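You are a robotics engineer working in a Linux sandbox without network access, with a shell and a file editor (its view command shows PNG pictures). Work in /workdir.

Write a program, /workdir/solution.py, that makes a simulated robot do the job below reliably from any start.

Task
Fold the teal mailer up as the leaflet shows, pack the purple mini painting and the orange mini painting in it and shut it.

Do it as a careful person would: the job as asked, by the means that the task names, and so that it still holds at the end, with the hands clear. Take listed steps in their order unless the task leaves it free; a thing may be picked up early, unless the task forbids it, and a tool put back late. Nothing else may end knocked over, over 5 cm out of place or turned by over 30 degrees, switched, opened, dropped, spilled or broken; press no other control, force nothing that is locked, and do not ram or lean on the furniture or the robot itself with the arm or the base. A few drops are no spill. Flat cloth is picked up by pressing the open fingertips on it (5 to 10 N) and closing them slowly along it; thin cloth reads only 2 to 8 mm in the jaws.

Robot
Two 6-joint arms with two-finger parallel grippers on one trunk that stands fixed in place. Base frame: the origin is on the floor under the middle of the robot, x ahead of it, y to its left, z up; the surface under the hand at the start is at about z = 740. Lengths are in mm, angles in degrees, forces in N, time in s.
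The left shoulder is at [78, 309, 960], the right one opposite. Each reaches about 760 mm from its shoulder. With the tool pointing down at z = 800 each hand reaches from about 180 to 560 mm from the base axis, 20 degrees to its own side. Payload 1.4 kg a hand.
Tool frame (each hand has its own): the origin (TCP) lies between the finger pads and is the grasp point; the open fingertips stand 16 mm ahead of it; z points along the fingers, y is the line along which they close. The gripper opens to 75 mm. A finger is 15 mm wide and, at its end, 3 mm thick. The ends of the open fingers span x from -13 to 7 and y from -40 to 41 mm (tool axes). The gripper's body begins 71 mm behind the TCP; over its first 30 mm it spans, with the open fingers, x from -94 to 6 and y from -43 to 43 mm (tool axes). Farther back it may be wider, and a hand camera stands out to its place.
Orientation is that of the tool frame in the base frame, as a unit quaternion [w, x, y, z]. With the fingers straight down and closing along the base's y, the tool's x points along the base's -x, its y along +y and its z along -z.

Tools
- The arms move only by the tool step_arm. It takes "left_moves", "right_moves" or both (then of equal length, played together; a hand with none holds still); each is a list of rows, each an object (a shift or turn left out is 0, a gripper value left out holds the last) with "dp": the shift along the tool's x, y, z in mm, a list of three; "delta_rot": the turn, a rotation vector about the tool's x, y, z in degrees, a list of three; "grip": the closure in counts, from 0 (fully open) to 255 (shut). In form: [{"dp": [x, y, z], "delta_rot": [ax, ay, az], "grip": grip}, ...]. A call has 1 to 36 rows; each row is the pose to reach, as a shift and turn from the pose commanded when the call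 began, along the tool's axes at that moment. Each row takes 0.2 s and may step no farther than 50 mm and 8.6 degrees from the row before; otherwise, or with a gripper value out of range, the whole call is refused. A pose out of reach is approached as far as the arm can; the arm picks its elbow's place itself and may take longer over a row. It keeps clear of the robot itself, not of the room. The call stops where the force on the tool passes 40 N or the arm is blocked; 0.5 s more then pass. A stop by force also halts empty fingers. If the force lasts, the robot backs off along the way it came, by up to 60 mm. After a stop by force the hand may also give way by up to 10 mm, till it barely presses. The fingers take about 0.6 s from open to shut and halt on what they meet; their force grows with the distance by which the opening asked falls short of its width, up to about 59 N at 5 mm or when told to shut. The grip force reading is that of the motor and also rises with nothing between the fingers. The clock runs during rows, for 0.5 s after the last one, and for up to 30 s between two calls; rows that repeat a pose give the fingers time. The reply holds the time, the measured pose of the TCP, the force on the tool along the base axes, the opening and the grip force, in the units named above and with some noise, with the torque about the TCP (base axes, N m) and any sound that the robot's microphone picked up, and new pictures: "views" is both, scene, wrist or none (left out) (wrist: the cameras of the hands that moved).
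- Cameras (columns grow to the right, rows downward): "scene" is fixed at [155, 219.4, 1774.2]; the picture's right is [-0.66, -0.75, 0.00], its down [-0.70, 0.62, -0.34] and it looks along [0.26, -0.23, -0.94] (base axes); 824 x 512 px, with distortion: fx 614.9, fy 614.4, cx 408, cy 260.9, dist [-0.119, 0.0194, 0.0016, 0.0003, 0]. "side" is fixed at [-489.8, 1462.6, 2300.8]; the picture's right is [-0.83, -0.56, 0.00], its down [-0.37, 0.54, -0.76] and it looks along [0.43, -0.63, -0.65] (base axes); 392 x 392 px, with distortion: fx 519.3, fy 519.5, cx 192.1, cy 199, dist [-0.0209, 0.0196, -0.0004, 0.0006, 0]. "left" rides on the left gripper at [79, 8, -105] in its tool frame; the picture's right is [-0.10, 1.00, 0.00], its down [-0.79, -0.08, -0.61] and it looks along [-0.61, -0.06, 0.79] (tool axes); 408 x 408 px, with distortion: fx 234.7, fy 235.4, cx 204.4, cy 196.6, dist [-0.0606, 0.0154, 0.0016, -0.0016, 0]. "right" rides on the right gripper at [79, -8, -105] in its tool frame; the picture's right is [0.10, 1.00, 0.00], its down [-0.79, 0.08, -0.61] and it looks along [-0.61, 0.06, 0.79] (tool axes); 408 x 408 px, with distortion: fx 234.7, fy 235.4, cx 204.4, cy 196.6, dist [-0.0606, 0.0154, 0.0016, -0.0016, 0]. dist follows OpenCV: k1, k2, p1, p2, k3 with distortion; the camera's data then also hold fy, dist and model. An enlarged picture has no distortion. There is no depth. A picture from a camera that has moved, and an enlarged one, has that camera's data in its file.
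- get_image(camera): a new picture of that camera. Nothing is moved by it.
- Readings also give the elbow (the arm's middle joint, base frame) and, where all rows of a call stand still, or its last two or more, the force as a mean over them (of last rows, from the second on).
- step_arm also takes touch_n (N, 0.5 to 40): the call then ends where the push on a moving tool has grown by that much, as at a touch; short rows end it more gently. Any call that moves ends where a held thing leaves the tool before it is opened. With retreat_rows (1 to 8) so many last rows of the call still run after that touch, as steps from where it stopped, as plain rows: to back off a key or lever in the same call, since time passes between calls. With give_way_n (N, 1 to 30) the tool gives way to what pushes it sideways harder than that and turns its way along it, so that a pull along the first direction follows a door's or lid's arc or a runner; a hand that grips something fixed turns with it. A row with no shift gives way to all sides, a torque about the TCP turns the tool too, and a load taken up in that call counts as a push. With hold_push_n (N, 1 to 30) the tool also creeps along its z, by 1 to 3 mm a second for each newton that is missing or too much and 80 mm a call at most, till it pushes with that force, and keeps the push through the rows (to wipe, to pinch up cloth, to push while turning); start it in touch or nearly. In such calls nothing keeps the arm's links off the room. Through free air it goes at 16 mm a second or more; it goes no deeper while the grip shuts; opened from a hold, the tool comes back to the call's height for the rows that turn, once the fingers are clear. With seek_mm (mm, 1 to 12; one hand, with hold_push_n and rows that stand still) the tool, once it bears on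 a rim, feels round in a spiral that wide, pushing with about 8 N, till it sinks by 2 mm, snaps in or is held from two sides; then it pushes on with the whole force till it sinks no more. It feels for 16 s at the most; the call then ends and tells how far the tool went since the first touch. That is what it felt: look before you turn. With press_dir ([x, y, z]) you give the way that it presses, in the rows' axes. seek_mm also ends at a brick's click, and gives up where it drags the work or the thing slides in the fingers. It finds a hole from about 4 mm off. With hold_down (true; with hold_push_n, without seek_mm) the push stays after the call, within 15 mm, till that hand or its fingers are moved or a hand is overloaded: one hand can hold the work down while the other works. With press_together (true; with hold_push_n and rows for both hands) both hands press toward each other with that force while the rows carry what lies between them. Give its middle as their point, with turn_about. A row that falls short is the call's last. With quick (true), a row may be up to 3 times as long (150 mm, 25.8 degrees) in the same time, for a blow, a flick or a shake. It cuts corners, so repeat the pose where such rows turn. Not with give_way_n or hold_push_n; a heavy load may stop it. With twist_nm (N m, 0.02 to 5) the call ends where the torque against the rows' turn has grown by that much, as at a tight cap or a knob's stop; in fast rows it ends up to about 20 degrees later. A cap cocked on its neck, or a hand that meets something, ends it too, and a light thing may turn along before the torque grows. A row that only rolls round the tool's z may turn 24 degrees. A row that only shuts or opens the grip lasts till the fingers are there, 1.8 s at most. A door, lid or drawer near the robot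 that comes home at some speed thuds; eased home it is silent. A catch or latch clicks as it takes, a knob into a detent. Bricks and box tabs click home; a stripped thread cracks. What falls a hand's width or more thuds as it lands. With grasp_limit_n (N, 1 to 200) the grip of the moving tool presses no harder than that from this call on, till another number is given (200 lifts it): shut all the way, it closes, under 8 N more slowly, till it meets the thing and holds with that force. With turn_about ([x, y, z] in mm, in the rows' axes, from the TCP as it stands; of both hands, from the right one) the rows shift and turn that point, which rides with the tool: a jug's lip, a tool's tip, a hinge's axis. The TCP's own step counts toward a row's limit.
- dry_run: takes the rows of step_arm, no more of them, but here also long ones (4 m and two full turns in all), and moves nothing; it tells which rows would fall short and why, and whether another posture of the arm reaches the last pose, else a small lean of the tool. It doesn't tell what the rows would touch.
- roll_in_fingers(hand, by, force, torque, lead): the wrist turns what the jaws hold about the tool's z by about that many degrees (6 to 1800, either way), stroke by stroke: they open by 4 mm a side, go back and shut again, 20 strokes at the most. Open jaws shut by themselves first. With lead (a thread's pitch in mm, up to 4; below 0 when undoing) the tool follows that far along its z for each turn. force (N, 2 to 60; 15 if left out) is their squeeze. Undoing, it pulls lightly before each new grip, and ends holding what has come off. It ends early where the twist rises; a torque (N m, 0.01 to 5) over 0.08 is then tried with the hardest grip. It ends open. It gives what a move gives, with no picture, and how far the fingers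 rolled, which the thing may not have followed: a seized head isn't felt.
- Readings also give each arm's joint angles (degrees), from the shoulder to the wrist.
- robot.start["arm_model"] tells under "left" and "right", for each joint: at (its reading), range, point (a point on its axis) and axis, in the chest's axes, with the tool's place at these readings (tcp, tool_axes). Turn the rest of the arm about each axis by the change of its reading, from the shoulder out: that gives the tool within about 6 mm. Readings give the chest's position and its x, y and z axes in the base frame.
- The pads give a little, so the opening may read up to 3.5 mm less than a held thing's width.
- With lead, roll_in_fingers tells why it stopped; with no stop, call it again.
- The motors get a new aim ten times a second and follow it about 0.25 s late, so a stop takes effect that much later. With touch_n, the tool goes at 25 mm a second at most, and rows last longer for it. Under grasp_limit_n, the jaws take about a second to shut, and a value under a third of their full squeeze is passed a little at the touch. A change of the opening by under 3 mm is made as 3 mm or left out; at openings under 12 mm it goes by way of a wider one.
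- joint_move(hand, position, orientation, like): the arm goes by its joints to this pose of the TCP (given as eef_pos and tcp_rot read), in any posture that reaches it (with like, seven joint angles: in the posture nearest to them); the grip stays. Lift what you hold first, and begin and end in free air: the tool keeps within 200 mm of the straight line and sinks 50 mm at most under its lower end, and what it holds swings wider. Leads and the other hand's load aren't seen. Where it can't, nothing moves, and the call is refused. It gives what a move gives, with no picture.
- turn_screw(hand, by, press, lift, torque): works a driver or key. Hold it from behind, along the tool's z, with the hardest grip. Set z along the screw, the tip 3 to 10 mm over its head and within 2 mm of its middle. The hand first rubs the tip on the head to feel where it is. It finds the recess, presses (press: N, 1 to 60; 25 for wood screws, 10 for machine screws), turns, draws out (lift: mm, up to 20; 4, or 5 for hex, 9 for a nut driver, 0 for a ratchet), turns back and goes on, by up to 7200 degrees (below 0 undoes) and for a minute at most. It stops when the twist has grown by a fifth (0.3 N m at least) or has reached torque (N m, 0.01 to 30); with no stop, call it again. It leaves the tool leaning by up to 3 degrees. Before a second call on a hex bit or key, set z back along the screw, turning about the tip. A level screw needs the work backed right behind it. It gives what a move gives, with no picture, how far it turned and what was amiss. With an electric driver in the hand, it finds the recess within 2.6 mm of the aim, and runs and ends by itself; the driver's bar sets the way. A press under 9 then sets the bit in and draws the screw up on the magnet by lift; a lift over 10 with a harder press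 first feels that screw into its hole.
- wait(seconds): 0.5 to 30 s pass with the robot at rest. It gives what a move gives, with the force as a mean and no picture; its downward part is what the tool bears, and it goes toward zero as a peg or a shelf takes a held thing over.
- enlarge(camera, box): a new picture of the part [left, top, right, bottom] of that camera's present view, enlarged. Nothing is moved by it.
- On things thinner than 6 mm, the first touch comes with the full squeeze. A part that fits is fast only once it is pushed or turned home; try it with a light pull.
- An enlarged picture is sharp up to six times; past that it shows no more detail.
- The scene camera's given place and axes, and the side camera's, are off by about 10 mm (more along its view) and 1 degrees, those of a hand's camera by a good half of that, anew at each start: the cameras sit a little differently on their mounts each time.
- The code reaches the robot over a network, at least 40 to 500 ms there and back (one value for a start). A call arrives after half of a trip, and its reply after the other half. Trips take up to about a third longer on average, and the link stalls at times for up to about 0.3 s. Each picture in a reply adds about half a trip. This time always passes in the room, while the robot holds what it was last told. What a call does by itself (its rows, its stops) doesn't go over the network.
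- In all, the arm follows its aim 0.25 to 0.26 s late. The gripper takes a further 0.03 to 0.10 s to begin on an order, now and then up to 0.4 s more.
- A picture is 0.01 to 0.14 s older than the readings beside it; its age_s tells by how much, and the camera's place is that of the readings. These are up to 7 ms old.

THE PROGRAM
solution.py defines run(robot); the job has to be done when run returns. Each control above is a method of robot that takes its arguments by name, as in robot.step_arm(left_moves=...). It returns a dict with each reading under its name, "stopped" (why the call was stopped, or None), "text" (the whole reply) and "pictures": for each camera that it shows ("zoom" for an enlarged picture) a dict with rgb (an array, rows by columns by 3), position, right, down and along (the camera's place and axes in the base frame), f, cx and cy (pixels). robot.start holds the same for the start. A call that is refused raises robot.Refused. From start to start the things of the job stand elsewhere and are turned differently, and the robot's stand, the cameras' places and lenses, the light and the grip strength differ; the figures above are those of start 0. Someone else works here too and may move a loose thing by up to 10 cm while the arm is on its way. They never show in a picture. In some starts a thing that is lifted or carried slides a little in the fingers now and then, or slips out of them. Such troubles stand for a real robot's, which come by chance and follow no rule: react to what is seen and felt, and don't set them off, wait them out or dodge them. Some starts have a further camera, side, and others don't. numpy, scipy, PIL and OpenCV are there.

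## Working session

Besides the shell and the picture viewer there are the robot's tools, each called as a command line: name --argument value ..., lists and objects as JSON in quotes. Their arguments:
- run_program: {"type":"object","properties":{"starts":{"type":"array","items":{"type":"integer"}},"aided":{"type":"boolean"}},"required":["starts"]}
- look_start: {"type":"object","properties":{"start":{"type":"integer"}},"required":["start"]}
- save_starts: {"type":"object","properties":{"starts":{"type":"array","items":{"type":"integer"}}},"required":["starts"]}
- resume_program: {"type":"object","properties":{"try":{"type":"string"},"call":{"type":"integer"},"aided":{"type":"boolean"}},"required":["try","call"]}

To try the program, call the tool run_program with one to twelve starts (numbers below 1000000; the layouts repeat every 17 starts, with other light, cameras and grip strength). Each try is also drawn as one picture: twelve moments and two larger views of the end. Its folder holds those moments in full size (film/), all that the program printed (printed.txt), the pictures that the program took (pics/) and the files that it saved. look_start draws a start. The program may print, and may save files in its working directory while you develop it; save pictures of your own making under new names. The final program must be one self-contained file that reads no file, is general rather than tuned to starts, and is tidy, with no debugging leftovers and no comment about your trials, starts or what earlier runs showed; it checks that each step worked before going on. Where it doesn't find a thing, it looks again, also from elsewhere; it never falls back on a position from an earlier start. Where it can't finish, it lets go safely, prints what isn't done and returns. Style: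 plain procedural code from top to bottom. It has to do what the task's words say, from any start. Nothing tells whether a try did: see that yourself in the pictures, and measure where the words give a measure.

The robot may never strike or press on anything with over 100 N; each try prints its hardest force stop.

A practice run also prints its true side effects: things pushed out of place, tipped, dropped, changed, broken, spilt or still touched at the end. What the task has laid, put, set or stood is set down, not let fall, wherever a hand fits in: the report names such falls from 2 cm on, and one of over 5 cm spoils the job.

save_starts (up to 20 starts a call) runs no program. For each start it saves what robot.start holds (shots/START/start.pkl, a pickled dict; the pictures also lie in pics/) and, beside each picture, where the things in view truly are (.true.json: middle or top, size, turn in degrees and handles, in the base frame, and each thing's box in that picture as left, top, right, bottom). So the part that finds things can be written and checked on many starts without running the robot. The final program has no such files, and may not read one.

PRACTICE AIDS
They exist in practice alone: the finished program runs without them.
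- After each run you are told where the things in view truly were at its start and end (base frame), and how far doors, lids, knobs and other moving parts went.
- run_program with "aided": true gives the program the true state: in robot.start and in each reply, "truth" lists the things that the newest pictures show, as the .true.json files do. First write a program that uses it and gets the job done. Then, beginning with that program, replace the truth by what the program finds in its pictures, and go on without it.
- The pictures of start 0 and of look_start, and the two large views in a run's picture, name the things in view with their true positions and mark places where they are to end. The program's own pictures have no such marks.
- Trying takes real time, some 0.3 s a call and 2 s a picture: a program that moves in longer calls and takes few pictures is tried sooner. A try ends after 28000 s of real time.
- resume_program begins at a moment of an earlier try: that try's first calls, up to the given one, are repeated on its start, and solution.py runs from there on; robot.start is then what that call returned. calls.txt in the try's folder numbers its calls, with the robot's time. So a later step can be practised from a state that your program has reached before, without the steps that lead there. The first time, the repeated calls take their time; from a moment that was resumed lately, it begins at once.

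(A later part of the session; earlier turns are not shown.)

```bash
cd /workdir/dev; cat src/50_handle.py src/90_main.py src/70_lid.py
```

```text
def find_painting(colour):
    """Look for a painting from more and more places till it is seen whole."""
    stands = [None, (340, -200, 0), (420, -120, 0), (300, -280, -20), (330, -60, 20), (440, -260, 0)]
    partly = []
    for stand in stands:
        if stand:
            travel({"right": way((*stand[:2], 930), rot(stand[2] * UP) @ rot([0, -4, 0]) @ DOWN, OPEN)})
        for name in ("right", "scene"):
            seen = see_painting(photo(name), colour)
            if seen and seen[1] < 5:
                return seen[0]
            partly += [seen] if seen else []
    if not partly:
        raise Trouble("the %s painting was not found" % colour)
    return min(partly, key=lambda seen: seen[1])[0]


def painting_grasp(place, level=False):
    """The least slanted waypoint that takes a painting across its width, or None."""
    slants = [(0, 0)] if level else sorted(((a, b) for a in range(-15, 16, 5) for b in range(-35, 36, 5)),
                                           key=lambda slant: 3 * abs(slant[0]) + abs(slant[1]))
    for slant in slants:
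        options = [way((place[0], place[1], TABLE + 5), rot(UP * (place[2] + flip)) @ DOWN @ rot([*slant, 0]), 68)
                   for flip in (0, 180)]
        best = max(options, key=lambda w: margin("right", w))
        if min(margin("right", raised(best, z)) for z in (0, 70)) > 3:
            return best
    return None


def take_painting(colour, level=False):
    """Grip a painting where it lies. Returns its place and the grasp."""
    for _ in range(4):
        place = find_painting(colour)
        grasp = painting_grasp(place, level) or painting_grasp(place)
        if grasp is None:
            raise Trouble("the %s painting is out of reach" % colour)
        travel({"right": raised(grasp, 70)})
        seen = see_painting(photo("right"), colour)
        if not seen or seen[1] > 4 or np.linalg.norm(seen[0][:2] - place[:2]) > 25:
            park("right")
            continue
        place = seen[0]
        grasp = painting_grasp(place, level) or painting_grasp(place) or grasp
        travel({"right": raised(grasp, 40)})
        move({"right": [raised(grasp, 24)]})
        settle("right")
        move({"right": [grasp]}, step=8)
        move({"right": [dict(grasp, width=SHUT)]}, dwell=4, grasp_limit_n=GRIP)
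        if holds_painting():
            return place, grasp
        move({"right": [dict(grasp, width=OPEN), raised(grasp, 70)]}, grasp_limit_n=200)
        park("right")
    raise Trouble("the %s painting could not be gripped" % colour)


def holds_painting():
    return abs(opening("right") - PAINTING[1] + 1) < 5


def set_aside(colour):
    """Lay a painting by the table's right edge, clear of the folding and where it can be gripped upright."""
    aside = max(-335, S["table"]["right"] + 80)
    for _ in range(4):
        place = find_painting(colour)
        inmost = (CORNERS @ rot([0, 0, place[2]]).T)[:, 1].max() + place[1]
        if inmost < aside + 40 and painting_grasp(place, level=True):
            S[colour] = place
            return
        other = find_painting("orange" if colour == "purple" else "purple")
        place, grasp = take_painting(colour)
        spots = [vec(x, aside) for x in range(int(max(280, S["table"]["near"] + 70)), 521, 10)]
        spot = max(spots, key=lambda s: min(np.linalg.norm(s - other[:2]), 135) - .01 * abs(s[0] - 520 * (colour == "orange")))
        goals = [dict(grasp, point=vec(*spot, TABLE + 5), axes=rot(UP * (flip - place[2])) @ grasp["axes"], width=SHUT)
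                 for flip in (0, 180)]
        goal = max(goals, key=lambda w: margin("right", w))
        move({"right": [here("right", 24 * UP)]})
        move({"right": swing_path("right", here("right"), raised(goal, 24))}, step=20, turn=5)
        if holds_painting():
            move({"right": [dict(goal, push=-1.5 * UP)]}, step=6)
        move({"right": [here("right", width=70)]}, dwell=2, grasp_limit_n=200)
        move({"right": [here("right", 70 * UP)]})
        park("right")
    raise Trouble("the %s painting could not be set aside" % colour)


# ---------------------------------------------------------------- sliding the blank

# Pairs of inside corners of the blank's outline that two fingertips can steer it by.
FRONT_CORNERS = [((-144, -64), (144, -64))]
CORNER_PAIRS = [((-97, 122), (97, 122)), ((-144, -64), (144, 64)), ((-144, 64), (144, -64)),
                ((-97, 122), (144, -64)), ((97, 122), (-144, -64))]


def on_blank(place, x, y):
    return vec(place[0], place[1], TABLE) + rot([0, 0, place[2]]) @ vec(x, y, 0)


def slide_path(start, goal, count=12):
    """Places from start to goal that keep the blank short of the table's far limit."""
    outline = np.vstack([panel[3] for panel in PANELS.values()])
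    first, last = on_blank(start, 0, 55), on_blank(goal, 0, 55)
    path = []
    for part in np.linspace(0, 1, count + 1):
        turn = start[2] + wrap(goal[2] - start[2]) * part
        x, y, _ = first + (last - first) * part - rot([0, 0, turn]) @ vec(0, 55, 0)
        farthest = x + (outline @ vec(cos(turn), -sin(turn))).max()
        path.append(vec(x - max(0, farthest - S["table"]["far"] + 10) * (0 < part < 1), y, turn))
    return path


def fingertip_track(hand, corner, path):
    """Waypoints of a shut hand that stays in a corner of the blank for as much of a path as it can."""
    best = []
    for lean, sideways in ((15, False), (25, False), (35, False), (45, False), (20, True)):
        track = []
        for place in path:
            point = on_blank(place, *corner)
            toward = vec(.34, .94 * SIDE[hand], 0) if sideways else (vec(60, 420 * SIDE[hand], 0) - point) * (1, 1, 0)
            w = way(point, tool_axes(leaning(toward, lean), np.cross(UP, toward if sideways else -toward)), SHUT)
            if min(margin(hand, w), margin(hand, raised(w, 40))) < 4 or point[0] < S["table"]["near"] + 12:
                break
            track.append(w)
        best = max(best, track, key=len)
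    return best


def slide_blank(goal, pairs):
    """Steer the blank to a place with a fingertip of each hand in a corner of its outline."""
    for _ in range(6):
        if (abs(wrap(S["place"] - goal)) < (9, 18, 3)).all() and np.linalg.norm(S["place"][:2] - goal[:2]) < 30:
            return
        path = slide_path(S["place"], goal)
        options = []
        for pair in pairs:
            for corners in (pair, pair[::-1]):
                tracks = {hand: fingertip_track(hand, corner, path) for hand, corner in zip(SIDE, corners)}
                apart = [(a["point"] - b["point"])[1] > 40 for a, b in zip(*tracks.values())]
                options.append(((apart + [False]).index(False), tracks))
        count, tracks = max(options, key=lambda option: option[0])
        if count < 2:
            raise Trouble("no corners of the blank can be reached")
        before = S["place"]
        travel({hand: raised(tracks[hand][0], 50) for hand in SIDE})
        locate("right")
        if np.linalg.norm(S["place"] - before) > 4:
            continue
        move({hand: [raised(tracks[hand][0], 10)] for hand in SIDE})
        settle(*SIDE)
        move({hand: [dict(tracks[hand][0], push=-3 * UP)] for hand in SIDE}, step=4)
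        for track in tracks.values():
            for a, b in zip(track, track[1:]):
                b["push"] = 3 * (unit(b["point"] - a["point"]) - UP)
        move({hand: track[1:count] for hand, track in tracks.items()}, step=10)
        catch_up({hand: track[count - 1]["point"] + track[count - 1]["push"] * (1, 1, 0) for hand, track in tracks.items()}, (1, 1, 0))
        move({hand: [eased(hand), raised(eased(hand), 60)] for hand in SIDE}, step=12)
        S["place"] = path[count - 1]
        locate("right")
    raise Trouble("the blank could not be slid into place")


# ---------------------------------------------------------------- the job

def begin(robot):
    S.update({"robot": robot, "reply": robot.start, "clicks": 0, "folds": {}, "scene error": np.zeros(6)})
    for hand in SIDE:
        S[hand] = dict(zero=np.zeros(6), mount=np.zeros(6), tip=TIP)
        take_over(hand)


def survey():
    """Find the blank, calibrate the arms and cameras on it, and measure the table."""
    for _ in range(3):
        find_blank()
        cameras = calibrate()
        if cameras:
            break
    else:
        raise Trouble("the arms could not be calibrated")
    left, right, scene = overviews()
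    fitted, _, agree, _ = fit_camera(scene, S["place"])
    if agree > 60:
        S["scene error"] = np.r_[rotvec(scene["axes"].T @ fitted["axes"]), (fitted["position"] - scene["position"]) @ scene["axes"]]
    measure_table(cameras + [left, right, shifted(scene, S["scene error"])])


def work_place():
    """Where the blank is folded: front wall to the robot, all of it on the table and clear of the far things."""
    table = S["table"]
    x = max(min(350, table["far"] - 295), table["near"] + 132)
    return vec(x, max(-335, table["right"] + 80) + 355, -90)


# ---------------------------------------------------------------- packing

def packing_place():
    """Where the box stands with its lid alongside the right arm, clear of the wrist."""
    x = np.clip(S["table"]["near"] + 112, 375, 410)
    return vec(x, 20, np.degrees(np.arctan2(320, x - 60)) - 174)


def over_box(x, y, z, width=SHUT, press=0.0):
    return way(at(x, y, z), tool_axes(-UP, along(0, -1, 0)), width, -press * UP)


def round_the_lid(width):
    """Waypoints from behind the lid, round its wing, to over the box."""
    return [over_box(*point, width) for point in ((270, 110, 50), (250, 20, 88), (230, -8, 88), (14, -4, 88))]


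def pack(colour, layer):
    """Lay a painting in the box, on as many others as layer says."""
    rest = 2 * HALF + layer * PAINTING[2] + 5
    take_painting(colour, level=True)
    move({"right": [here("right", 24 * UP)]})
    path = round_the_lid(SHUT)
    move({"right": swing_path("right", here("right"), path[0]) + path[1:]}, step=24)
    settle("right")
    print(see_painting(photo("right"), colour, 83), over_box(14, -4, 88)["point"], S["place"])
    ZOOM("right", 200)
    move({"right": [over_box(14, -4, rest + 3), over_box(14, -4, rest, press=2)]}, step=7)
    ZOOM("right", 200)
    move({"right": [dict(eased("right"), width=59)]}, dwell=2, grasp_limit_n=200)
    move({"right": [here("right", (88 - rest) * UP)]}, step=10)
    print(see_painting(photo("right"), colour, rest - 5))
    ZOOM("right", 200)
    move({"right": [over_box(230, -8, 88, 59)]}, step=30)
    truth('packed')


# ---------------------------------------------------------------- the lid

def wing_pusher(hand):
    def pusher(angle, force=0.0):
        point, push = behind("right wing", {"back": 90, "right wing": angle}, 121, 176, force)
        return pose(hand, point, 10 - .425 * max(angle, 0), np.interp(angle, (0, 28), (64, 72)), -120, push=push)

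    return pusher


def flap_pusher(angle, force=0.0):
    point, push = behind("flap", {"back": 90, "flap": angle}, 25, 272, force)
    slants = (np.interp(angle, (0, 25, 80), values) for values in ((9, 14, 15), (73, 68, 50), (-110, -120, -120)))
    return pose("right", point, *slants, push=push)


def crease(hand, name, pusher, over, rest, most):
    """Bend a panel so far that it springs back to about where it belongs."""
    first = S["folds"].get(name, 0) - 14
    travel({hand: backed(pusher(first), 20)})
    move({hand: [pusher(first)]}, step=12)
    sweep(hand, pusher, np.arange(over, first + 16, -14)[::-1], most)
    wait(4)
    DBG('held', hand)
    move({hand: [pusher(angle) for angle in range(over - 5, rest - 25, -10)]}, step=12)
    move({hand: [backed(here(hand), 60)]})
    S["folds"][name] = rest
    DBG('rest')


def clamp(hand, waypoint, press, distance):
    """Grip a standing panel and press the box on the table by it."""
    travel({hand: backed(waypoint, distance)})
    move({hand: [waypoint]}, step=12)
    move({hand: [dict(waypoint, width=SHUT)]}, dwell=4, grasp_limit_n=40)
    move({hand: [dict(waypoint, width=SHUT, push=-press * UP)]})


def astride(hand, lid, flap=116, spare=0, force=0.0, ahead=0):
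    """One fingertip is on the lid and the other holds the flap in; ahead slides the first to the lid's edge."""
    lean = np.interp(lid, (0, 30, 55, 67, 90), (6, 22, 35, 40, 32))
    folds, jaw = {"back": 90, "lid": lid, "flap": flap}, vec(0, cos(lean), sin(lean))
    on_flap, (edge, normal) = behind("flap", folds, 8, 263.5, 1)[0], behind("lid", folds, 8, 219, 1)
    width = (edge - on_flap) @ normal / (jaw @ normal) + spare
    point = ahead * edge + (1 - ahead) * (on_flap + width * jaw)
    axes = tool_axes(-sided(hand, sin(20), -sin(lean) * cos(20), cos(lean) * cos(20)), SIDE[hand] * along(*jaw))
    return way(at(0, 0, 0) + sided(hand, *point), axes, width - 3, force * sided(hand, *normal), vec(2, SIDE[hand] * width / 2, 16))


def shut_lid(hand):
    """Swing the lid down with its flap held in till the flap is behind the front wall, and press it home."""
    holder = OTHER[hand]
    hold_down(holder, pose(holder, (86, 0, 68), 0, 30, -90, push=(0, 0, -15)))
    DBG('pinned', holder)
    first = S["folds"]["flap"] - 16
    travel({hand: backed(astride(hand, 0, first, 24), 20)})
    move({hand: [astride(hand, 0, flap, 20) for flap in np.linspace(first, 116, 6)] + [astride(hand, 0)]}, step=8)
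    DBG('astride', hand)
    sweep(hand, lambda lid, force: astride(hand, lid, force=force), (8, 18, 28, 38, 47, 54), most=6)
    DBG('54', hand); ZOOM(hand, 150)
    sweep(hand, lambda lid, force: astride(hand, lid, force=force), (60, 66), most=6)
    DBG('66', hand); ZOOM(hand, 150)
    sweep(hand, lambda lid, force: astride(hand, lid, force=force, ahead=1), (69, 76, 83), most=8)
    DBG('83', hand)
    move({hand: [astride(hand, 90, force=14, ahead=1)]}, step=4, dwell=5)
    DBG('90', hand, holder)
    let_up(hand)
    let_up(holder)
    DBG('rest')
```

```bash
cd /workdir/dev; cat src/60_fold.py
```

```text
# ---------------------------------------------------------------- folding
#
# Every move below is written for the right hand on the mailer's right side;
# for the left hand it is mirrored.

def sided(hand, x, y, z):
    """A direction of the mailer's frame, mirrored for the left hand."""
    return along(-SIDE[hand] * x, y, z)


def pose(hand, point, bearing, lean, roll, width=SHUT, push=(0, 0, 0), tip=TIP):
    """A waypoint whose wrist leans toward a bearing (0 is outward, 90 toward the lid).

    At roll 0 the hand's camera is on the upper side, at -90 on the side of lesser bearings.
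    """
    toward = sided(hand, cos(bearing), sin(bearing), 0)
    axes = tool_axes(leaning(toward, lean), np.cross(UP, toward)) @ rot(-SIDE[hand] * roll * UP)
    return way(at(0, 0, 0) + sided(hand, *point), axes, width, sided(hand, *push), tip)


def wait(seconds):
    S["reply"] = S["robot"].wait(seconds=seconds)


def backed(waypoint, distance):
    """The waypoint drawn back along the fingers, without its push."""
    return dict(waypoint, point=waypoint["point"] - distance * waypoint["axes"][:, 2], push=np.zeros(3))


def go_home(hand):
    """Go where the hand's camera sees the whole mailer from the side."""
    lookout = pose(hand, (185, -45 - max(0, S["place"][0] - 340), 165), -15, 15, 155)
    square, centre = rot((-90 - S["place"][2]) * UP), at(0, 0, 0)
    travel({hand: dict(lookout, point=centre + square @ (lookout["point"] - centre), axes=square @ lookout["axes"])})


def pinch_up(hand, crease, edge, outward, angle, sense, hold=6):
    """Start a fold on a flat panel; returns about the angle at which it is left standing.

    One fingertip presses beside the crease while the other closes on the panel's edge;
    the hand then rolls about the crease. sense is 1 if the tool's y is to point outward.
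    """
    width = np.linalg.norm(vec(*edge) - vec(*crease)) + 1.5
    line = unit(sided(hand, *(vec(*edge) - vec(*crease)), 0))
    hinge = np.cross(sided(hand, *outward, 0), UP)
    sense *= -SIDE[hand]
    slip = np.zeros(3)

    def grip(turn, jaws, press, share=0.0, height=0.0, out=0.0):
        """The outer fingertip bears a share of the press."""
        tilt = np.interp(turn, (10, 34), (0, 8))
        axes = rot(hinge * turn) @ tool_axes(-UP, sense * line) @ rot([0, -tilt, 0])
        offset = vec(0, sense * share * width, 0)
        point = at(0, 0, 3 + height) + sided(hand, *edge, 0) + (out - width) * line + slip + axes @ offset
        return way(point, axes, jaws, -press * UP, vec(5, -sense * width / 2, 16) + offset)

    travel({hand: grip(-5, width, 0, 1, 55, 6)})
    locate(hand)
    move({hand: [grip(-5, width, 0, 1, 9, 6)]})
    settle(hand)
    against = grip(-5, width, 2, 1, 2, -2)
    move({hand: [grip(-5, width, 0, 1, 3, 6), grip(-5, width, 2, 1, 2, 6), against]}, step=2.5)
    catch_up({hand: against["point"]}, (1, 1, 0))
    slip += (true_tip(hand) - grip(-5, width, 2, 1)["point"]) * (1, 1, 0)
    move({hand: [grip(-2, width, 3, .6), grip(-2, width, 20, .4)]}, step=3, turn=1)
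    move({hand: [grip(-2, width - 12, 20, .4)]}, grasp_limit_n=8)
    move({hand: [grip(-.5, width - 12, 20)]}, turn=.2)
    rep(hand)
    turns = [turn for turn in range(2, angle + 1, 2) if margin(hand, grip(turn, width, 20)) > 0]
    move({hand: [grip(turn, width - 12, 20) for turn in turns]}, turn=2, grasp_limit_n=11)
    caught = opening(hand) > width - 11
    wait(hold if caught else .5)
    DBG('pinch', hand)
    move({hand: [grip(turn, width - 12, 20) for turn in turns[len(turns) // 2:][::-1]]})
    last = turns[len(turns) // 2]
    move({hand: [grip(last, width + 6, 10), grip(last, width + 6, 0, height=3)]}, grasp_limit_n=200)
    move({hand: [backed(here(hand), 45)]}, step=10)
    return .4 * turns[-1] if caught else 0


def first_fit(hand, options):
    """The first waypoint that the arm reaches with ease, else the one that it reaches best."""
    def ease(waypoint):
        return min(margin(hand, waypoint), margin(hand, raised(waypoint, 30)), 5)

    return max(options, key=ease)


def hold_down(hand, waypoint):
    """Pin the card to the table with the shut fingers."""
    travel({hand: raised(waypoint, 45)})
    move({hand: [raised(waypoint, 8)]})
    settle(hand)
    move({hand: [raised(waypoint, 0), waypoint]}, step=3)


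def let_up(hand):
    move({hand: [here(hand, push=-UP), here(hand, 8 * UP)]}, step=4)
    move({hand: [here(hand, 37 * UP)]})


def behind(name, folds, x, y, force):
    """Point just behind a folded panel, given on the flat blank, and a push on the panel there."""
    axes, shift = panel_frames(np.zeros(3), folds)[name]
    return axes @ vec(x, y, HALF - 5) + shift - TABLE * UP, force * axes[:, 2]


def hold_side(hand, ys):
    """Pin a side wall that still lies flat."""
    hold_down(hand, first_fit(hand, [pose(hand, (146, y, 3), 0, 30, -90, push=(0, 0, -19)) for y in ys]))


def spatula(hand, point, bearing, lean, roll, push=(0, 0, 0), width=OPEN):
    """A waypoint for the tip of the lower finger of an open hand."""
    waypoint = pose(hand, point, bearing, lean, roll, width, push)
    return dict(waypoint, tip=vec(2, -np.sign(waypoint["axes"][2, 1]) * (width / 2 + 1.5), 16))


def back_lifter(angle, force=0.0, x=73):
    point, push = behind("back", {"back": angle}, x, np.interp(angle, (20, 60), (98, 104)), force)
    point[2] = max(point[2], 5)
    bearing, lean, roll = (np.interp(angle, (25, 50, 98), values) for values in ((-10, -10, 0), (66, 72, 72), (-90, -105, -145)))
    return spatula("right", point, bearing, lean, roll, push - (.15 * force, 0, 0))


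def lift_back_ear():
    S["folds"]["right back ear"] = pinch_up("right", (85, 82), (137.6, 82), (1, 0), 40, -1)
    go_home("right")
    locate("right", ["right back ear"])
    DBG('ear')


def softness(hand):
    """Matrix of how many mm the tool's tip gives way for each N."""
    arm = S[hand]
    torques = lever_arms(hand, arm_joints(hand, *arm["pose"])[0], arm["tip"])
    return 1000 * np.radians(torques.T @ (torques * (1 / STIFFNESS + FLEX)[:, None]))


def sweep(hand, pusher, angles, most=8):
    """Push a panel round its crease, as hard as it takes for the fingertip to keep to its arc."""
    force, drag = 1.0, np.zeros(3)
    for angle in angles:
        for _ in range(3):
            waypoint = pusher(angle, 1)
            normal = unit(waypoint["push"])
            drag -= normal * (normal @ drag)
            drag *= min(1, (1 + .6 * force) / (np.linalg.norm(drag) + 1e-6))
            move({hand: [dict(waypoint, push=force * normal + drag)]}, step=6)
            lag = waypoint["point"] - true_tip(hand)
            more = .7 * np.linalg.solve(softness(hand) + np.eye(3), lag)
            force, drag = np.clip(force + more @ normal, 0, most), drag + more
            DBG2(angle, force, hand)
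            if lag @ normal < 5 or force == most:
                break


def on_panel(name, folds, x, y, slant, width, push=(0, 0, 0), hand="right"):
    """A waypoint that has a panel between the jaws at a point of the flat blank, the wrist toward a bearing."""
    axes, shift = panel_frames(S["place"], folds)[name]
    back = axes @ vec(-SIDE[hand] * cos(slant), sin(slant), 0)
    return way(axes @ vec(-SIDE[hand] * x, y, HALF) + shift, tool_axes(-back, -SIDE[hand] * axes[:, 2]), width, push)


def start_back_wall():
    """Take the back wall by its ear and bend it off the table."""
    def grip(angle, width, x=100, ear=32, down=0):
        return on_panel("right back ear", {"back": angle, "right back ear": ear}, x, 92, 10, width, -down * UP)

    entry = spatula("right", (150, 90, 5), 5, 60, -90, width=40)
    travel({"right": raised(entry, 70)})
    move({"right": [entry]})
    settle("right")
    move({"right": [spatula("right", (103, 91, 6), 10, 60, -90, width=40)]}, step=6)
    move({"right": [grip(0, width) for width in (30, 20, 10, 3)]}, step=3)
    move({"right": [grip(0, SHUT)]}, dwell=3, grasp_limit_n=GRIP)
    DBG('grip', 'right')
    move({"right": [grip(angle, SHUT, down=min(3, angle / 8)) for angle in range(5, 56, 5)]}, turn=3)
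    wait(6)
    DBG('held', 'right')
    move({"right": [grip(angle, SHUT, down=(angle - 25) / 10) for angle in range(50, 24, -5)]})
    move({"right": [grip(25, 24)]}, dwell=2, grasp_limit_n=200)
    move({"right": [grip(25, 24, x=170)]})
    S["folds"].update({"back": 24, "right back ear": 14})
    DBG('rest')


def stand_back_wall():
    """Lift the back wall by a finger slid under it."""
    go_home("right")
    locate("right", ["back", "right back ear"])
    hold_down("left", pose("left", (22, -10, 3), -35, 20, 150, push=(0, 0, -19)))
    first = max(5, S["folds"]["back"] - 12)
    travel({"right": raised(back_lifter(first, x=160), 70)})
    move({"right": [back_lifter(first, x=160)]})
    settle("right")
    move({"right": [back_lifter(first)]}, step=6)
    DBG('in', 'right')
    sweep("right", back_lifter, np.linspace(first + 14, 100, 10))
    wait(6)
    DBG('held', 'right', 'left')
    move({"right": [back_lifter(angle) for angle in range(90, 44, -5)]}, step=8)
    move({"right": [here("right", along(90, 0, 10))]})
    let_up("left")
    S["folds"]["back"] = 55
    DBG('rest')


def back_pusher(angle, force=0.0, out=0):
    """Pushes high up, on the lid and its wing, where little force does it."""
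    x, radius, bearing, lean = (np.interp(angle, (50, 75, 100, 125, 145), values) for values in (
        (104, 102, 88, 66, 58), (98, 112, 118, 114, 106), (0, 6, 15, 20, 20), (70, 68, 60, 45, 35)))
    point, push = behind("back", {"back": angle}, x + out, 56.5 + radius, force)
    return pose("right", point, bearing, lean, -90, push=push)


def front_pusher(angle, force=0.0, out=0):
    radius, bearing, lean, roll = (np.interp(angle, (8, 24, 36, 55, 85, 143), values) for values in (
        (47, 52, 54, 54, 54, 52), (-5, -20, -36, -42, -52, -55), (68, 62, 56, 56, 54, 42), (-90, -77, -63, -62, -72, -85)))
    point, push = behind("front", {"front": angle}, 70 + out, -56.5 - radius, force)
    point[2] = max(point[2], 2)
    return spatula("right", point, bearing, lean, roll, push)


def start_front_wall():
    S["folds"]["front"] = pinch_up("right", (72, -56.5), (72, -119.3), (0, -1), 50, 1, hold=10)
    go_home("right")
    locate("right", ["front", "back"])
    DBG('front')


def crease_front_wall():
    hold_down("left", pose("left", (25, 30, 3), 0, 35, -170, push=(0, 0, -17)))
    first = max(0, S["folds"]["front"] - 14)
    travel({"right": raised(front_pusher(first, out=85), 70)})
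    move({"right": [raised(front_pusher(first, out=85), 5)]})
    settle("right")
    move({"right": [dict(front_pusher(first, out=out), push=along(-1, 0, -1)) for out in (80, 0)]}, step=5)
    catch_up({"right": front_pusher(first)["point"]}, (1, 1, 0))
    DBG('in', 'right')
    sweep("right", front_pusher, np.linspace(first + 14, 146, 15))
    wait(8)
    DBG('held', 'right', 'left')
    move({"right": [front_pusher(angle) for angle in range(140, 69, -5)]}, step=8)
    move({"right": [here("right", 60 * UP)]})
    let_up("left")
    S["folds"]["front"] = 84
    DBG('rest')


def crease_back_wall():
    """Bend the back wall far over, so that it springs back to upright."""
    go_home("right")
    locate("right", ["back", "right back ear"])
    hold_side("left", range(-40, 41, 20))
    first = max(30, int(S["folds"]["back"]) - 10)
    travel({"right": raised(back_pusher(first, out=50), 40)})
    move({"right": [back_pusher(first, out=50), back_pusher(first)]}, step=10)
    DBG('in', 'right')
    sweep("right", back_pusher, np.linspace(first + 15, 144, 11), most=2)
    wait(8)
    DBG('held', 'right', 'left')
    move({"right": [back_pusher(angle) for angle in range(140, 74, -5)]}, step=12)
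    move({"right": [here("right", along(70, 0, 20))]})
    S["folds"]["back"] = 84
    DBG('rest')


def ear_pusher(hand, end):
    name = "right %s ear" % end
    slants = {"back": ((15, 12, 0, -15, -30, -45), (58,) * 6, (-76,) * 6),
              "front": ((-62, -50, -30, -18, -12, 0), (30, 36, 44, 46, 46, 46), (-82, -70, -60, -60, -58, -42))}[end]

    def pusher(angle, force=0.0):
        folds = {end: S["folds"][end] + 6 * cos(angle), name: angle}
        point, push = behind(name, folds, np.interp(angle, (0, 45), (128, 125)), 84 if end == "back" else -84, force)
        return pose(hand, point, *(np.interp(angle, (0, 45, 75, 100, 125, 155), values) for values in slants), push=push)

    return pusher


def fold_ear(hand, end):
    """Bend an ear far into the box, so that it springs back to the side's line."""
    name, pusher = "%s %s ear" % (hand, end), ear_pusher(hand, end)
    first = S["folds"].get(name, 0) - 14
    travel({hand: backed(pusher(first), 20)})
    move({hand: [pusher(first)]}, step=10)
    sweep(hand, pusher, np.linspace(first + 24, 158, 9), most=2.5)
    wait(4)
    move({hand: [pusher(angle) for angle in range(150, 69, -10)]}, step=12)
    move({hand: [backed(here(hand), 40)]})
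    S["folds"].update({name: 90, end: min(S["folds"][end], 66)})
    DBG('rest')


def side_folds(outer, over, hand="right"):
    """Folds of a side whose inner wall is turned by an angle against its outer wall."""
    top = np.interp(over, (20, 60, 180), (0, 22, 90))
    return {hand + " outer": outer, hand + " top": top, hand + " inner": over - top}


def straddling(hand, lean, tilt):
    """Orientation that closes across a side wall, the wrist leaning outward and tilted toward the front."""
    wrist = sided(hand, sin(lean) * cos(tilt), -sin(tilt), cos(lean) * cos(tilt))
    return tool_axes(-wrist, SIDE[hand] * sided(hand, cos(lean), 0, -sin(lean)))


def side_roller(hand):
    """The upper fingertip lifts a side and turns it over; the lower one then backs the outer wall."""
    def pusher(angle, force=0.0):
        outer, over = (np.interp(angle, (0, 20, 42, 68, 94, 120, 146, 166, 271), values) for values in (
            (0, 0, 12, 30, 50, 70, 88, 91, 91), (0, 20, 30, 38, 44, 50, 58, 75, 180)))
        x, y = np.interp(angle, (120, 166, 271), (198, 191, 202)), np.interp(angle, (42, 120, 200, 260), (0, -15, -15, -10))
        upper, push = behind("right inner", side_folds(outer, over), x, y, force)
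        upper[2] = max(upper[2], 2)
        lean = np.interp(angle, (20, 94, 146, 166, 190, 213, 236, 259), (53, 58, 54, 45, 31, 20, 10, 0))
        axes = straddling(hand, lean, np.interp(angle, (42, 146, 180), (8, 30, 33)))
        width = min(np.interp(angle, (68, 120), (SHUT, 58)), (96 - upper[0]) / cos(lean) - 3 if angle > 146 else OPEN)
        tip = vec(2, -SIDE[hand] * (width / 2 + 1.5), 16)
        return way(at(0, 0, 0) + sided(hand, *upper), axes, width, sided(hand, *push), tip)

    return pusher


def front_grip(place, sense, width, angle):
    """A waypoint that has the standing front wall between the jaws, to one side of its notch."""
    axes, shift = panel_frames(place, {"front": angle})["front"]
    return way(axes @ vec(-28 * sense, -98, HALF) + shift, tool_axes(axes[:, 1], sense * axes[:, 2]), width)


def take_front(hands, places):
    """Grip the front wall with a hand that can follow it to all the places. Returns the hand and its sense."""
    def ease(option):
        return min(margin(option[0], raised(front_grip(place, option[1], 40, 84), z)) for place in places for z in (0, 40))

    hand, sense = max(itertools.product(hands, (1, -1)), key=ease)
    grasp = front_grip(S["place"], sense, 40, np.clip(S["folds"]["front"], 74, 88))
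    park(OTHER[hand])
    travel({hand: backed(grasp, 45)})
    move({hand: [grasp]}, step=10)
    move({hand: [dict(grasp, width=SHUT)]}, dwell=2, grasp_limit_n=GRIP)
    return hand, sense


def let_go(hand, distance=50):
    move({hand: [dict(eased(hand), width=32)]}, dwell=2, grasp_limit_n=200)
    move({hand: [backed(here(hand), distance)]})


def shift_box(goal, hands=SIDE):
    """Slide the mailer to a place by its standing front wall."""
    for _ in range(4):
        change = np.r_[(goal - S["place"])[:2], wrap(goal[2] - S["place"][2])]
        if (abs(change) < (8, 22, 5)).all():
            return
        places = np.linspace(S["place"], S["place"] + change, 6)
        hand, sense = take_front(hands, places)
        move({hand: [dict(front_grip(place, sense, SHUT, 86), push=-UP) for place in places]}, step=8)
        let_go(hand)
        S["place"], S["folds"]["front"] = places[-1], max(82, S["folds"]["front"])
        go_home(hand)
        locate(hand, ["front", "back"])
        DBG('shifted')
    raise Trouble("the mailer could not be slid into place")


def right_walls():
    """Set the end walls upright again, after folding their ears has leant them outward."""
    _, sense = take_front(["left"], [S["place"]])
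    move({"left": [dict(front_grip(S["place"], sense, SHUT, 90), push=-8 * UP)]})
    S["folds"]["front"] = 88
    travel({"right": back_pusher(50, out=50)})
    move({"right": [back_pusher(50), back_pusher(75, .4), back_pusher(98, .8)]}, step=9, dwell=3)
    DBG('held', 'right')
    move({"right": [back_pusher(76), back_pusher(76, out=60)]}, step=12)
    let_go("left")
    S["folds"].update(front=81, back=81)


def lid_holder(hand, back, width, press=0.0, tipped=0.0):
    """A waypoint that holds the lid by an upper corner, the box tipped toward this hand."""
    turn, edge = rot(np.cross(UP, sided(hand, 1, 0, 0)) * tipped), at(0, 0, 0) + sided(hand, 88, 0, 0)
    folds = {"back": min(back, 90), "lid": max(back - 90, 0)}
    level = on_panel("lid", folds, 60, 208, 20, width, -press * UP, hand)
    return dict(level, point=edge + turn @ (level["point"] - edge), axes=turn @ level["axes"])


def hold_lid(hand):
    """Hold the box by its lid, leaning back so far that a side can pass the lid's wing."""
    back = S["folds"]["back"]
    travel({hand: backed(lid_holder(hand, back, 50), 85)})
    move({hand: [lid_holder(hand, back, 50)]}, step=12)
    move({hand: [lid_holder(hand, back, SHUT)]}, dwell=4, grasp_limit_n=30)
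    move({hand: [lid_holder(hand, 86, SHUT, 3)]}, step=5)
    S["folds"]["back"] = 86


def seat_tabs(hand, clicks):
    """Squeeze the inner wall upright, rocking its tabs over the base, then press them home till both have clicked."""
    def squeeze(x, lean, width):
        return way(at(0, 0, 0) + sided(hand, x, -8, 21), straddling(hand, lean, 33), width)

    move({hand: [squeeze(79, 0, 20), squeeze(81, 4, 12), squeeze(83, 8, SHUT)]}, turn=2, dwell=3, grasp_limit_n=25)
    move({hand: [squeeze(85, -3, SHUT)]}, turn=2, dwell=1)
    rep(hand); truth('squeezed')
    wall = true_tip(hand)
    top = way(wall + sided(hand, -1, -12, TABLE + 67 - wall[2]), straddling(hand, 0, 26), SHUT)
    move({hand: [dict(eased(hand), width=24)]}, dwell=2, grasp_limit_n=200)
    move({hand: [dict(raised(top, 14), width=24)]}, step=10)
    move({hand: [raised(top, 6)]}, dwell=2)
    settle(hand)
    move({hand: [top, dict(top, push=-7 * UP)]}, step=3, dwell=1)
    if S["clicks"] < clicks + 2:
        move({hand: [dict(top, push=-16 * UP)]}, dwell=2)
    DBG('pressed', hand)
    let_up(hand)


def roll_side(hand):
    """Raise a side, roll its inner wall over the ears and lock its tabs in the base."""
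    holder, roller, clicks = OTHER[hand], side_roller(hand), S["clicks"]

    def low(x, z):
        return dict(roller(0), point=at(0, 0, 0) + sided(hand, x, 0, z))

    travel({hand: low(240, 40)})
    hold_lid(holder)
    move({hand: [low(238, 6)], holder: [lid_holder(holder, 86, SHUT, 0, 7)]}, step=8, turn=2)
    settle(hand)
    DBG('tipped', holder)
    move({hand: [low(203, 5)]}, step=6)
    move({hand: [roller(34, .5)], holder: [lid_holder(holder, 86, SHUT, 1)]}, step=5, turn=2)
    move({holder: [lid_holder(holder, 86, SHUT, 6)]})
    sweep(hand, roller, np.linspace(46, 152, 10), most=6)
    DBG('passed', hand)
    move({holder: [lid_holder(holder, 90 if holder + " outer" in S["folds"] else 94, SHUT, 6)]}, step=5)
    sweep(hand, roller, np.linspace(164, 259, 9), most=5)
    DBG('rolled', hand)
    seat_tabs(hand, clicks)
    S["folds"].update(side_folds(90, 180, hand), front=88, back=90)
    let_go(holder, 85)
    DBG('rest')
```

```bash
cd /workdir/dev; cat hook.py mk.py x1.py sub.py; cat fk.py; cat fake.py; cat clr.py; ls /workdir /workdir/tries 2>/dev/null | tail -30
```

```text
# ======== DEV HOOK
import pickle as _pk, os as _os, threading as _th, time as _time
np.set_printoptions(precision=1, suppress=True, linewidth=200)
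TRUTH = {}
def _note(r):
    for t in (r.get('truth') or []): TRUTH[t['name'].replace('teal mailer ', '')] = dict(t, seen=r.get('clock'))
class Spy:
    def __init__(s, r): s.r = r; s.start = r.start; s.Refused = r.Refused; s.n = 0; _note(r.start)
    def __getattr__(s, k):
        def f(**a):
            r = getattr(s.r, k)(**a); s.n += 1; _note(r)
            for l in r['text'].split('\n'):
                if k in ('step_arm','wait') and not l.startswith(('left_', 'right_', 'chest', 'clock', 'truth')) and 'joints allow' not in l and 'stops so far' not in l and l.strip(): print('  >>', l[:160])
            return r
        return f
def loc(p): return rot([0, 0, -S['place'][2]]) @ (p - at(0, 0, 0))
def truth(tag=''):
    ab = lambda n: ''.join(w[0] for w in n.split()).upper() + ('p' if n.endswith('top') else '')
    m = TRUTH.get('teal mailer')
    if m: print(f"  T{S['reply']['clock']:.0f} {tag} box", m['centre'], m['yaw'], m.get('tilt'), ' '.join(f"{ab(n)}={t['now']:.0f}" for n, t in sorted(TRUTH.items()) if abs(t.get('now', 0)) > 3.4))
def peek(tag='', w=100, p=None):
    c = shifted(S['cam0'], S['scene error']); u, v = project(c, at(0, 20, 40) if p is None else p); H, W = S['cam0']['rgb'].shape[:2]; wx = w * W / H
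    S['robot'].enlarge(camera='scene', box=[int(max(0, u - wx)), int(max(0, v - w)), int(min(W, u + wx)), int(min(H, v + w))]); truth(tag)
def rep(*hs):
    print(f"   t{S['reply']['clock']:.0f}", *[f"{h[0]} {loc(true_tip(h))} e{loc(true_tip(h)) - loc(here(h)['point'])} o{opening(h):.1f}/{S['reply'][h+'_grip_force']:.1f}" for h in hs])
_CK = {}
def ck(name):
    _CK[name] = (S['robot'].n + S.get('n0', 0), _pk.dumps({k: ({a: b for a, b in v.items() if a not in ('pictures', 'arm_model', 'truth')} if k == 'reply' else v) for k, v in S.items() if k != 'robot'}))
    _pk.dump(_CK, open('ck.pkl', 'wb')); print('== ck', name, _CK[name][0], 't%.0f' % S['reply']['clock'])
def _bark(): print('WATCHDOG', flush=True); _os._exit(1)
_t = _th.Timer(WD_SECONDS, _bark); _t.daemon = True; _t.start()
def dev_start(robot):
    robot = Spy(robot)
    if RESUME:
        n, blob = RESUME; S.update(_pk.loads(blob)); S['robot'] = robot; S['n0'] = n
    else:
        begin(robot); c = camera_of(robot.start['pictures']['scene']); c['rgb'] = np.zeros(c['rgb'].shape[:2] + (0,)); S['cam0'] = c
    return robot
def DBG(tag, *hs):
    if hs: rep(*hs)
    peek(tag)
def tipzoom(h, tip, w=34, tag=''):
    s = SIDE[h]; d = vec(*tip) - vec(79, 8 * s, -105)
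    rt = vec(-.1 * s, 1, 0); dn = vec(-.79, -.08 * s, -.61); al = vec(-.61, -.06 * s, .79)
    u = 204 + 235 * d @ rt / (d @ al); v = 197 + 235 * d @ dn / (d @ al)
    S['robot'].enlarge(camera=h, box=[int(max(0,u - w)), int(max(0,v - w)), int(min(408,u + w)), int(min(408,v + w))]); rep(h)
    if tag: truth(tag)
def dry(h, p, R):
    p0, R0 = S[h]['command']
    return S['robot'].dry_run(**{h + '_moves': [dict(dp=(R0.T @ (p - p0)).tolist(), delta_rot=rotvec(R0.T @ R).tolist())]})['text']
_ZN=[0]
def ZOOM(h, w=100, tip=None):
    s = SIDE[h]; d = vec(2,0,16) - vec(79, 8 * s, -105)
    rt = vec(-.1 * s, 1, 0); dn = vec(-.79, -.08 * s, -.61); al = vec(-.61, -.06 * s, .79)
    u = 204 + 235 * d @ rt / (d @ al); v = 197 + 235 * d @ dn / (d @ al)
    r = S['robot'].enlarge(camera=h, box=[int(max(0,u - w)), int(max(0,v - w)), int(min(408,u + w)), int(min(408,v + w))])
    pic = r['pictures']['zoom']; c = camera_of(pic); tcp, axes = read_pose(h)
    c.update(joints=read_joints(h), in_tool=(axes.T @ (c["position"] - tcp), axes.T @ c["axes"])); c = mounted(c, h, S[h]['zero'], S[h]['mount'])
    im = np.ascontiguousarray(pic['rgb'][..., ::-1]); L = lambda P, col: cv2.polylines(im, [np.int32(np.clip(project(c, P), -2000, 2000) * 8)], True, col, 1, cv2.LINE_AA, 3)
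    for n, (R, t) in panel_frames(S['place'], S['folds']).items():
        k = vec(*PANELS[n][3]); L(np.c_[k, np.full(len(k), 3)] @ R.T + t, (0, 0, 255))
    p, R = true_pose(h); o = opening(h) / 2
    for g in (-1, 1): L(vec((7, g * o, 16), (7, g * (o + 3), 16), (-3, g * (o + 3), 16), (-3, g * o, 16)) @ R.T + p, (0, 255, 255))
    _ZN[0] += 1; cv2.imwrite('z%02d.png' % _ZN[0], im); rep(h)
def DBG2(angle, force, h):
    e = loc(true_tip(h)) - loc(here(h)['point']); print(f"[{angle:.0f}:F{force:.1f} e{e[0]:.0f},{e[1]:.0f},{e[2]:.0f}]", end='')
"""mk.py exp.py [run:checkpoint]"""
import sys,glob,pickle,os
os.chdir('/workdir/dev')
src=''.join(open(f).read() for f in sorted(glob.glob('src/*.py')))
if len(sys.argv)>1:
    res='None'
    if len(sys.argv)>2:
        n,name=sys.argv[2].split(':');d=glob.glob('/workdir/runs/%s*'%n.zfill(3))[0];c=pickle.load(open(d+'/ck.pkl','rb'))[name];res=repr(c);print('resume',os.path.basename(d),'call',c[0])
    src+='\nRESUME='+res+'\n'+open('hook.py').read().replace('WD_SECONDS',os.environ.get('WD','2400'))+open(sys.argv[1]).read()
compile(src,'solution.py','exec');open('../solution.py','w').write(src)
def run(robot):
    dev_start(robot)
    S['folds'].update({'front':89,'back':90,'right wing':88,'left wing':90})
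    park('left'); go_home('right'); locate('right',['lid','flap','left wing']); print(S['place'],S['folds']['left wing'],S['folds']['flap'])
    shut_lid('left'); ck('shut')
    park('left'); go_home('right'); S['folds'].update(lid=88,flap=90); locate('right',['lid']); print(S['place'],S['folds']['lid']); ZOOM('right',120); wait(20); truth('later')
def sub(f,a,b,n=1):
    f='/workdir/dev/src/'+{'h':'10_head','a':'20_arm','m':'30_model','v':'40_vision','p':'50_handle','f':'60_fold','l':'70_lid','j':'90_main'}.get(f,f)+'.py'
    s=open(f).read();assert a in s,a;open(f,'w').write(s.replace(a,b) if n==0 else s.replace(a,b,n))
def between(f,a,b,new):
    f='/workdir/dev/src/'+{'h':'10_head','a':'20_arm','m':'30_model','v':'40_vision','p':'50_handle','f':'60_fold','l':'70_lid','j':'90_main'}.get(f,f)+'.py'
    s=open(f).read();i=s.index(a);j=s.index(b,i+1) if b else len(s);open(f,'w').write(s[:i]+new+s[j:])
from fake import *
import time
clr.rep=clr.truth=clr.peek=clr.ck=lambda *a:None
def full(): return {'front':89,'back':90,**{f'{h} {e} ear':90 for h in SIDE for e in ('front','back')},**side_folds(90,180,'left'),**side_folds(90,180,'right')}
def f():
    S['folds']=full()
    for h in SIDE: S[h]['pose']=read_pose(h)
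    park('left');go_home('right')
    clamp('left',on_panel('lid',S['folds'],62,190,20,44,hand='left'),12,85)
    crease('right','flap',flap_pusher,112,63,6)
    crease('right','right wing',wing_pusher('right'),160,92,4)
    let_go('left',85); park('left'); go_home('right')
    clamp('right',pose('right',(30,-57,44),0,46,-180,32),14,45)
    crease('left','left wing',wing_pusher('left'),165,92,4)
    let_go('right',50); park('right'); go_home('left'); park('left')
    shut_lid('left')
t=time.time();trial(f,((358,0,-90),(364,20,-91),(376,40,-90)));print(time.time()-t)
"""run step code without physics: reports IK limits"""
from clr import *
import clr,sys
class Fake:
    def step_arm(s,**k):
        r=dict(S['reply'],text='',stopped=None)
        for h in SIDE:
            if h+'_moves' in k:
                p,R=S[h]['command'];q=Rotation.from_matrix(R).as_quat();r[h+'_eef_pos']=p;r[h+'_tcp_rot']=[q[3],*q[:3]]
                pr=np.zeros(3);rr=np.eye(3)
                for row in k[h+'_moves']:
                    if 'grip' in row: r[h+'_opening']=max(75*(1-row['grip']/255),s.stop)
                    d=np.linalg.norm(vec(*row['dp'])-pr);a=np.linalg.norm(rotvec(rr.T@rot(row['delta_rot'])));pr=vec(*row['dp']);rr=rot(row['delta_rot'])
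                    if d>50 or a>8.6: print('  ROW too long',h,round(d),round(a,1),s.where())
        return r
    def where(s):
        f=sys._getframe();o=[]
        while f: o.append('%s:%d'%(f.f_code.co_name,f.f_lineno));f=f.f_back
        return [x for x in o if not x.startswith(('where','step_arm','send','move','<','ma'))][:2]
    def wait(s,seconds): return S['reply']
    stop=58
    start={h+k:v for h in SIDE for k,v in(('_eef_pos',[300,280*SIDE[h],950]),('_tcp_rot',[0,0,1,0]),('_opening',75))}
clr.locate=lambda *a,**k:None;clr.settle=lambda *a:None;clr.DBG=lambda *a:None;clr.ZOOM=clr.DBG2=lambda *a:None;clr.true_tip=lambda h:clr.here(h)["point"]
_ma=clr.motor_aim;LOW={}
def ma(h,tcp,axes,push,tip):
    q=_ma(h,tcp,axes,push,tip);m=min(arm_joints(h,tcp,axes)[1],arm_joints(h,*arm_pose(h,q)[:2])[1]+2)
    k=(h,*S['robot'].where())
    if m<3 and m<LOW.get(k,(9,))[0]: LOW[k]=(round(m),q.round())
    return q
clr.motor_aim=ma
def trial(f,places=((300,20,-90),(350,20,-90),(430,30,-90))):
    for p in places:
        begin(Fake());S['place']=vec(*p);S['table']=dict(near=p[0]-135,far=p[0]+300,right=-450);LOW.clear()
        try: f()
        except Trouble as e: print(p,'TROUBLE',e,__import__('traceback').format_exc().split('\n')[-5:-3])
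        print(p,LOW)
import glob
exec(''.join(open(f).read() for f in sorted(glob.glob('/workdir/dev/src/*.py'))))
from scipy.spatial import cKDTree
np.set_printoptions(precision=0,suppress=True,linewidth=200)
def _box(x0,x1,y0,y1,z0,z1,s=5):
    g=np.stack(np.meshgrid(*[np.linspace(a,b,max(2,int((b-a)/s)+1)) for a,b in((x0,x1),(y0,y1),(z0,z1))],indexing='ij'),-1)
    m=np.ones(g.shape[:3],bool);m[1:-1,1:-1,1:-1]=0;return g[m]
ZS=[-60,-50,-47,-40,-30,-20,-10,0,16]
_F=np.vstack([_box(np.interp(z,ZS,[-95,-95,-95,-73,-55,-42,-31,-20,-3]),7,0,np.interp(z,ZS,[23,23,21,17,13,9.5,7,5,2.5]),z,z,2.5) for z in np.arange(16,-60,-2.)])
def _caps(a,b,r):
    L=np.linalg.norm(b-a);d=(b-a)/L;u=unit(np.cross(d,vec(.3,.5,.8)));v=np.cross(d,u)
    return np.array([a+d*s+r*(u*cos(t)+v*sin(t)) for s in np.arange(0,L+1,8) for t in range(0,360,15)])
_B=np.vstack([_box(-95,7,-43,43,-84,-56),_caps(vec(-44,0,-84),vec(-44,0,-200),29),_box(-95,-70,-15,15,-105,-84)])
_C=np.vstack([_caps(vec(-16,0,-119),vec(75,0,-119),5),_box(72,99,-20,20,-132,-104)])
def cloud(h,w,width):
    R=w['axes'];p=w['point']-R@w['tip'];q,m=arm_joints(h,p,R);_,_,A,J=arm_pose(h,q)
    f=np.vstack([_F+(0,width/2,0),(_F+(0,width/2,0))*(1,-1,1)])
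    tipm=f[:,2]>6
    return {'tip':f[tipm]@R.T+p,'fin':f[~tipm]@R.T+p,'body':_B@R.T+p,'cam':_C@R.T+p,'arm':np.vstack([_caps(J[4]+unit(J[4]-J[3])*30,J[3],42),_caps(J[3],J[2],38),_caps(J[4],J[4]+96*A[4],33),_caps(J[4]+95*A[4],J[4]+96*A[4],16)])},q,m
def pdist(P,name,fr):
    L=(P-fr[1])@fr[0];c=vec(*PANELS[name][3]);n=np.roll(c,-1,0);e=n-c
    t=np.clip((((L[:,None,:2]-c)*e).sum(2))/(e*e).sum(1),0,1);d=np.linalg.norm(L[:,None,:2]-c-t[...,None]*e,axis=2).min(1)
    x,y=L[:,0,None],L[:,1,None]
    ins=(((c[:,1]>y)!=(n[:,1]>y))&(x<c[:,0]+(y-c[:,1])*e[:,0]/(e[:,1]+1e-9))).sum(1)%2==1
    return np.hypot(np.where(ins,0,d),np.maximum(abs(L[:,2]-1.5)-1.5,0)).min()
def ab(n): return ''.join(w[0] for w in n.split()).upper() if ' ' in n else n
def clear(tag,folds,lim=10,**hands):
    fr=panel_frames(S['place'],folds);out=[];cl={}
    for h,w in hands.items():
        c,q,m=cloud(h,w,w['width'] or 0);cl[h]=np.vstack(list(c.values()));o=[f'{h[0]} m{m:.0f}']
        if m<3: o.append(str(q))
        for part,P in c.items():
            if part!='tip' and P[:,2].min()-TABLE<lim and part!='fin' or part=='fin' and P[:,2].min()-TABLE<4: o.append(f'{part}/table {P[:,2].min()-TABLE:.0f}')
            if part=='tip': continue
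            b=P[(P[:,2]>800)&(P[:,2]<930)]
            if len(b) and b[:,0].min()<175 and part!='arm': o.append(f'{part}/beam x{b[:,0].min():.0f}')
            Pn=P[np.linalg.norm(P-at(0,0,50),axis=1)<330]
            for n in fr:
                if not len(Pn): break
                d=pdist(Pn,n,fr[n])
                if d<(lim if part!='fin' else lim*.4): o.append(f'{part}/{ab(n)} {d:.0f}')
        if h=='right' and cl[h][:,1].min()<-390: o.append('ymin %.0f'%cl[h][:,1].min())
        out.append(' '.join(o))
    if len(cl)==2:
        d=cKDTree(cl['left']).query(cl['right'])[0].min();out.append('hands %.0f'%d)
    print(tag,' | '.join(out))
S.update(place=vec(370,20,-90),left=dict(zero=np.zeros(6)),right=dict(zero=np.zeros(6)))
X,Y=vec(0,-1,0),vec(1,0,0)
/workdir:
__pycache__
dev
pics
runs
shots
solution.py
start0
tab.py
```

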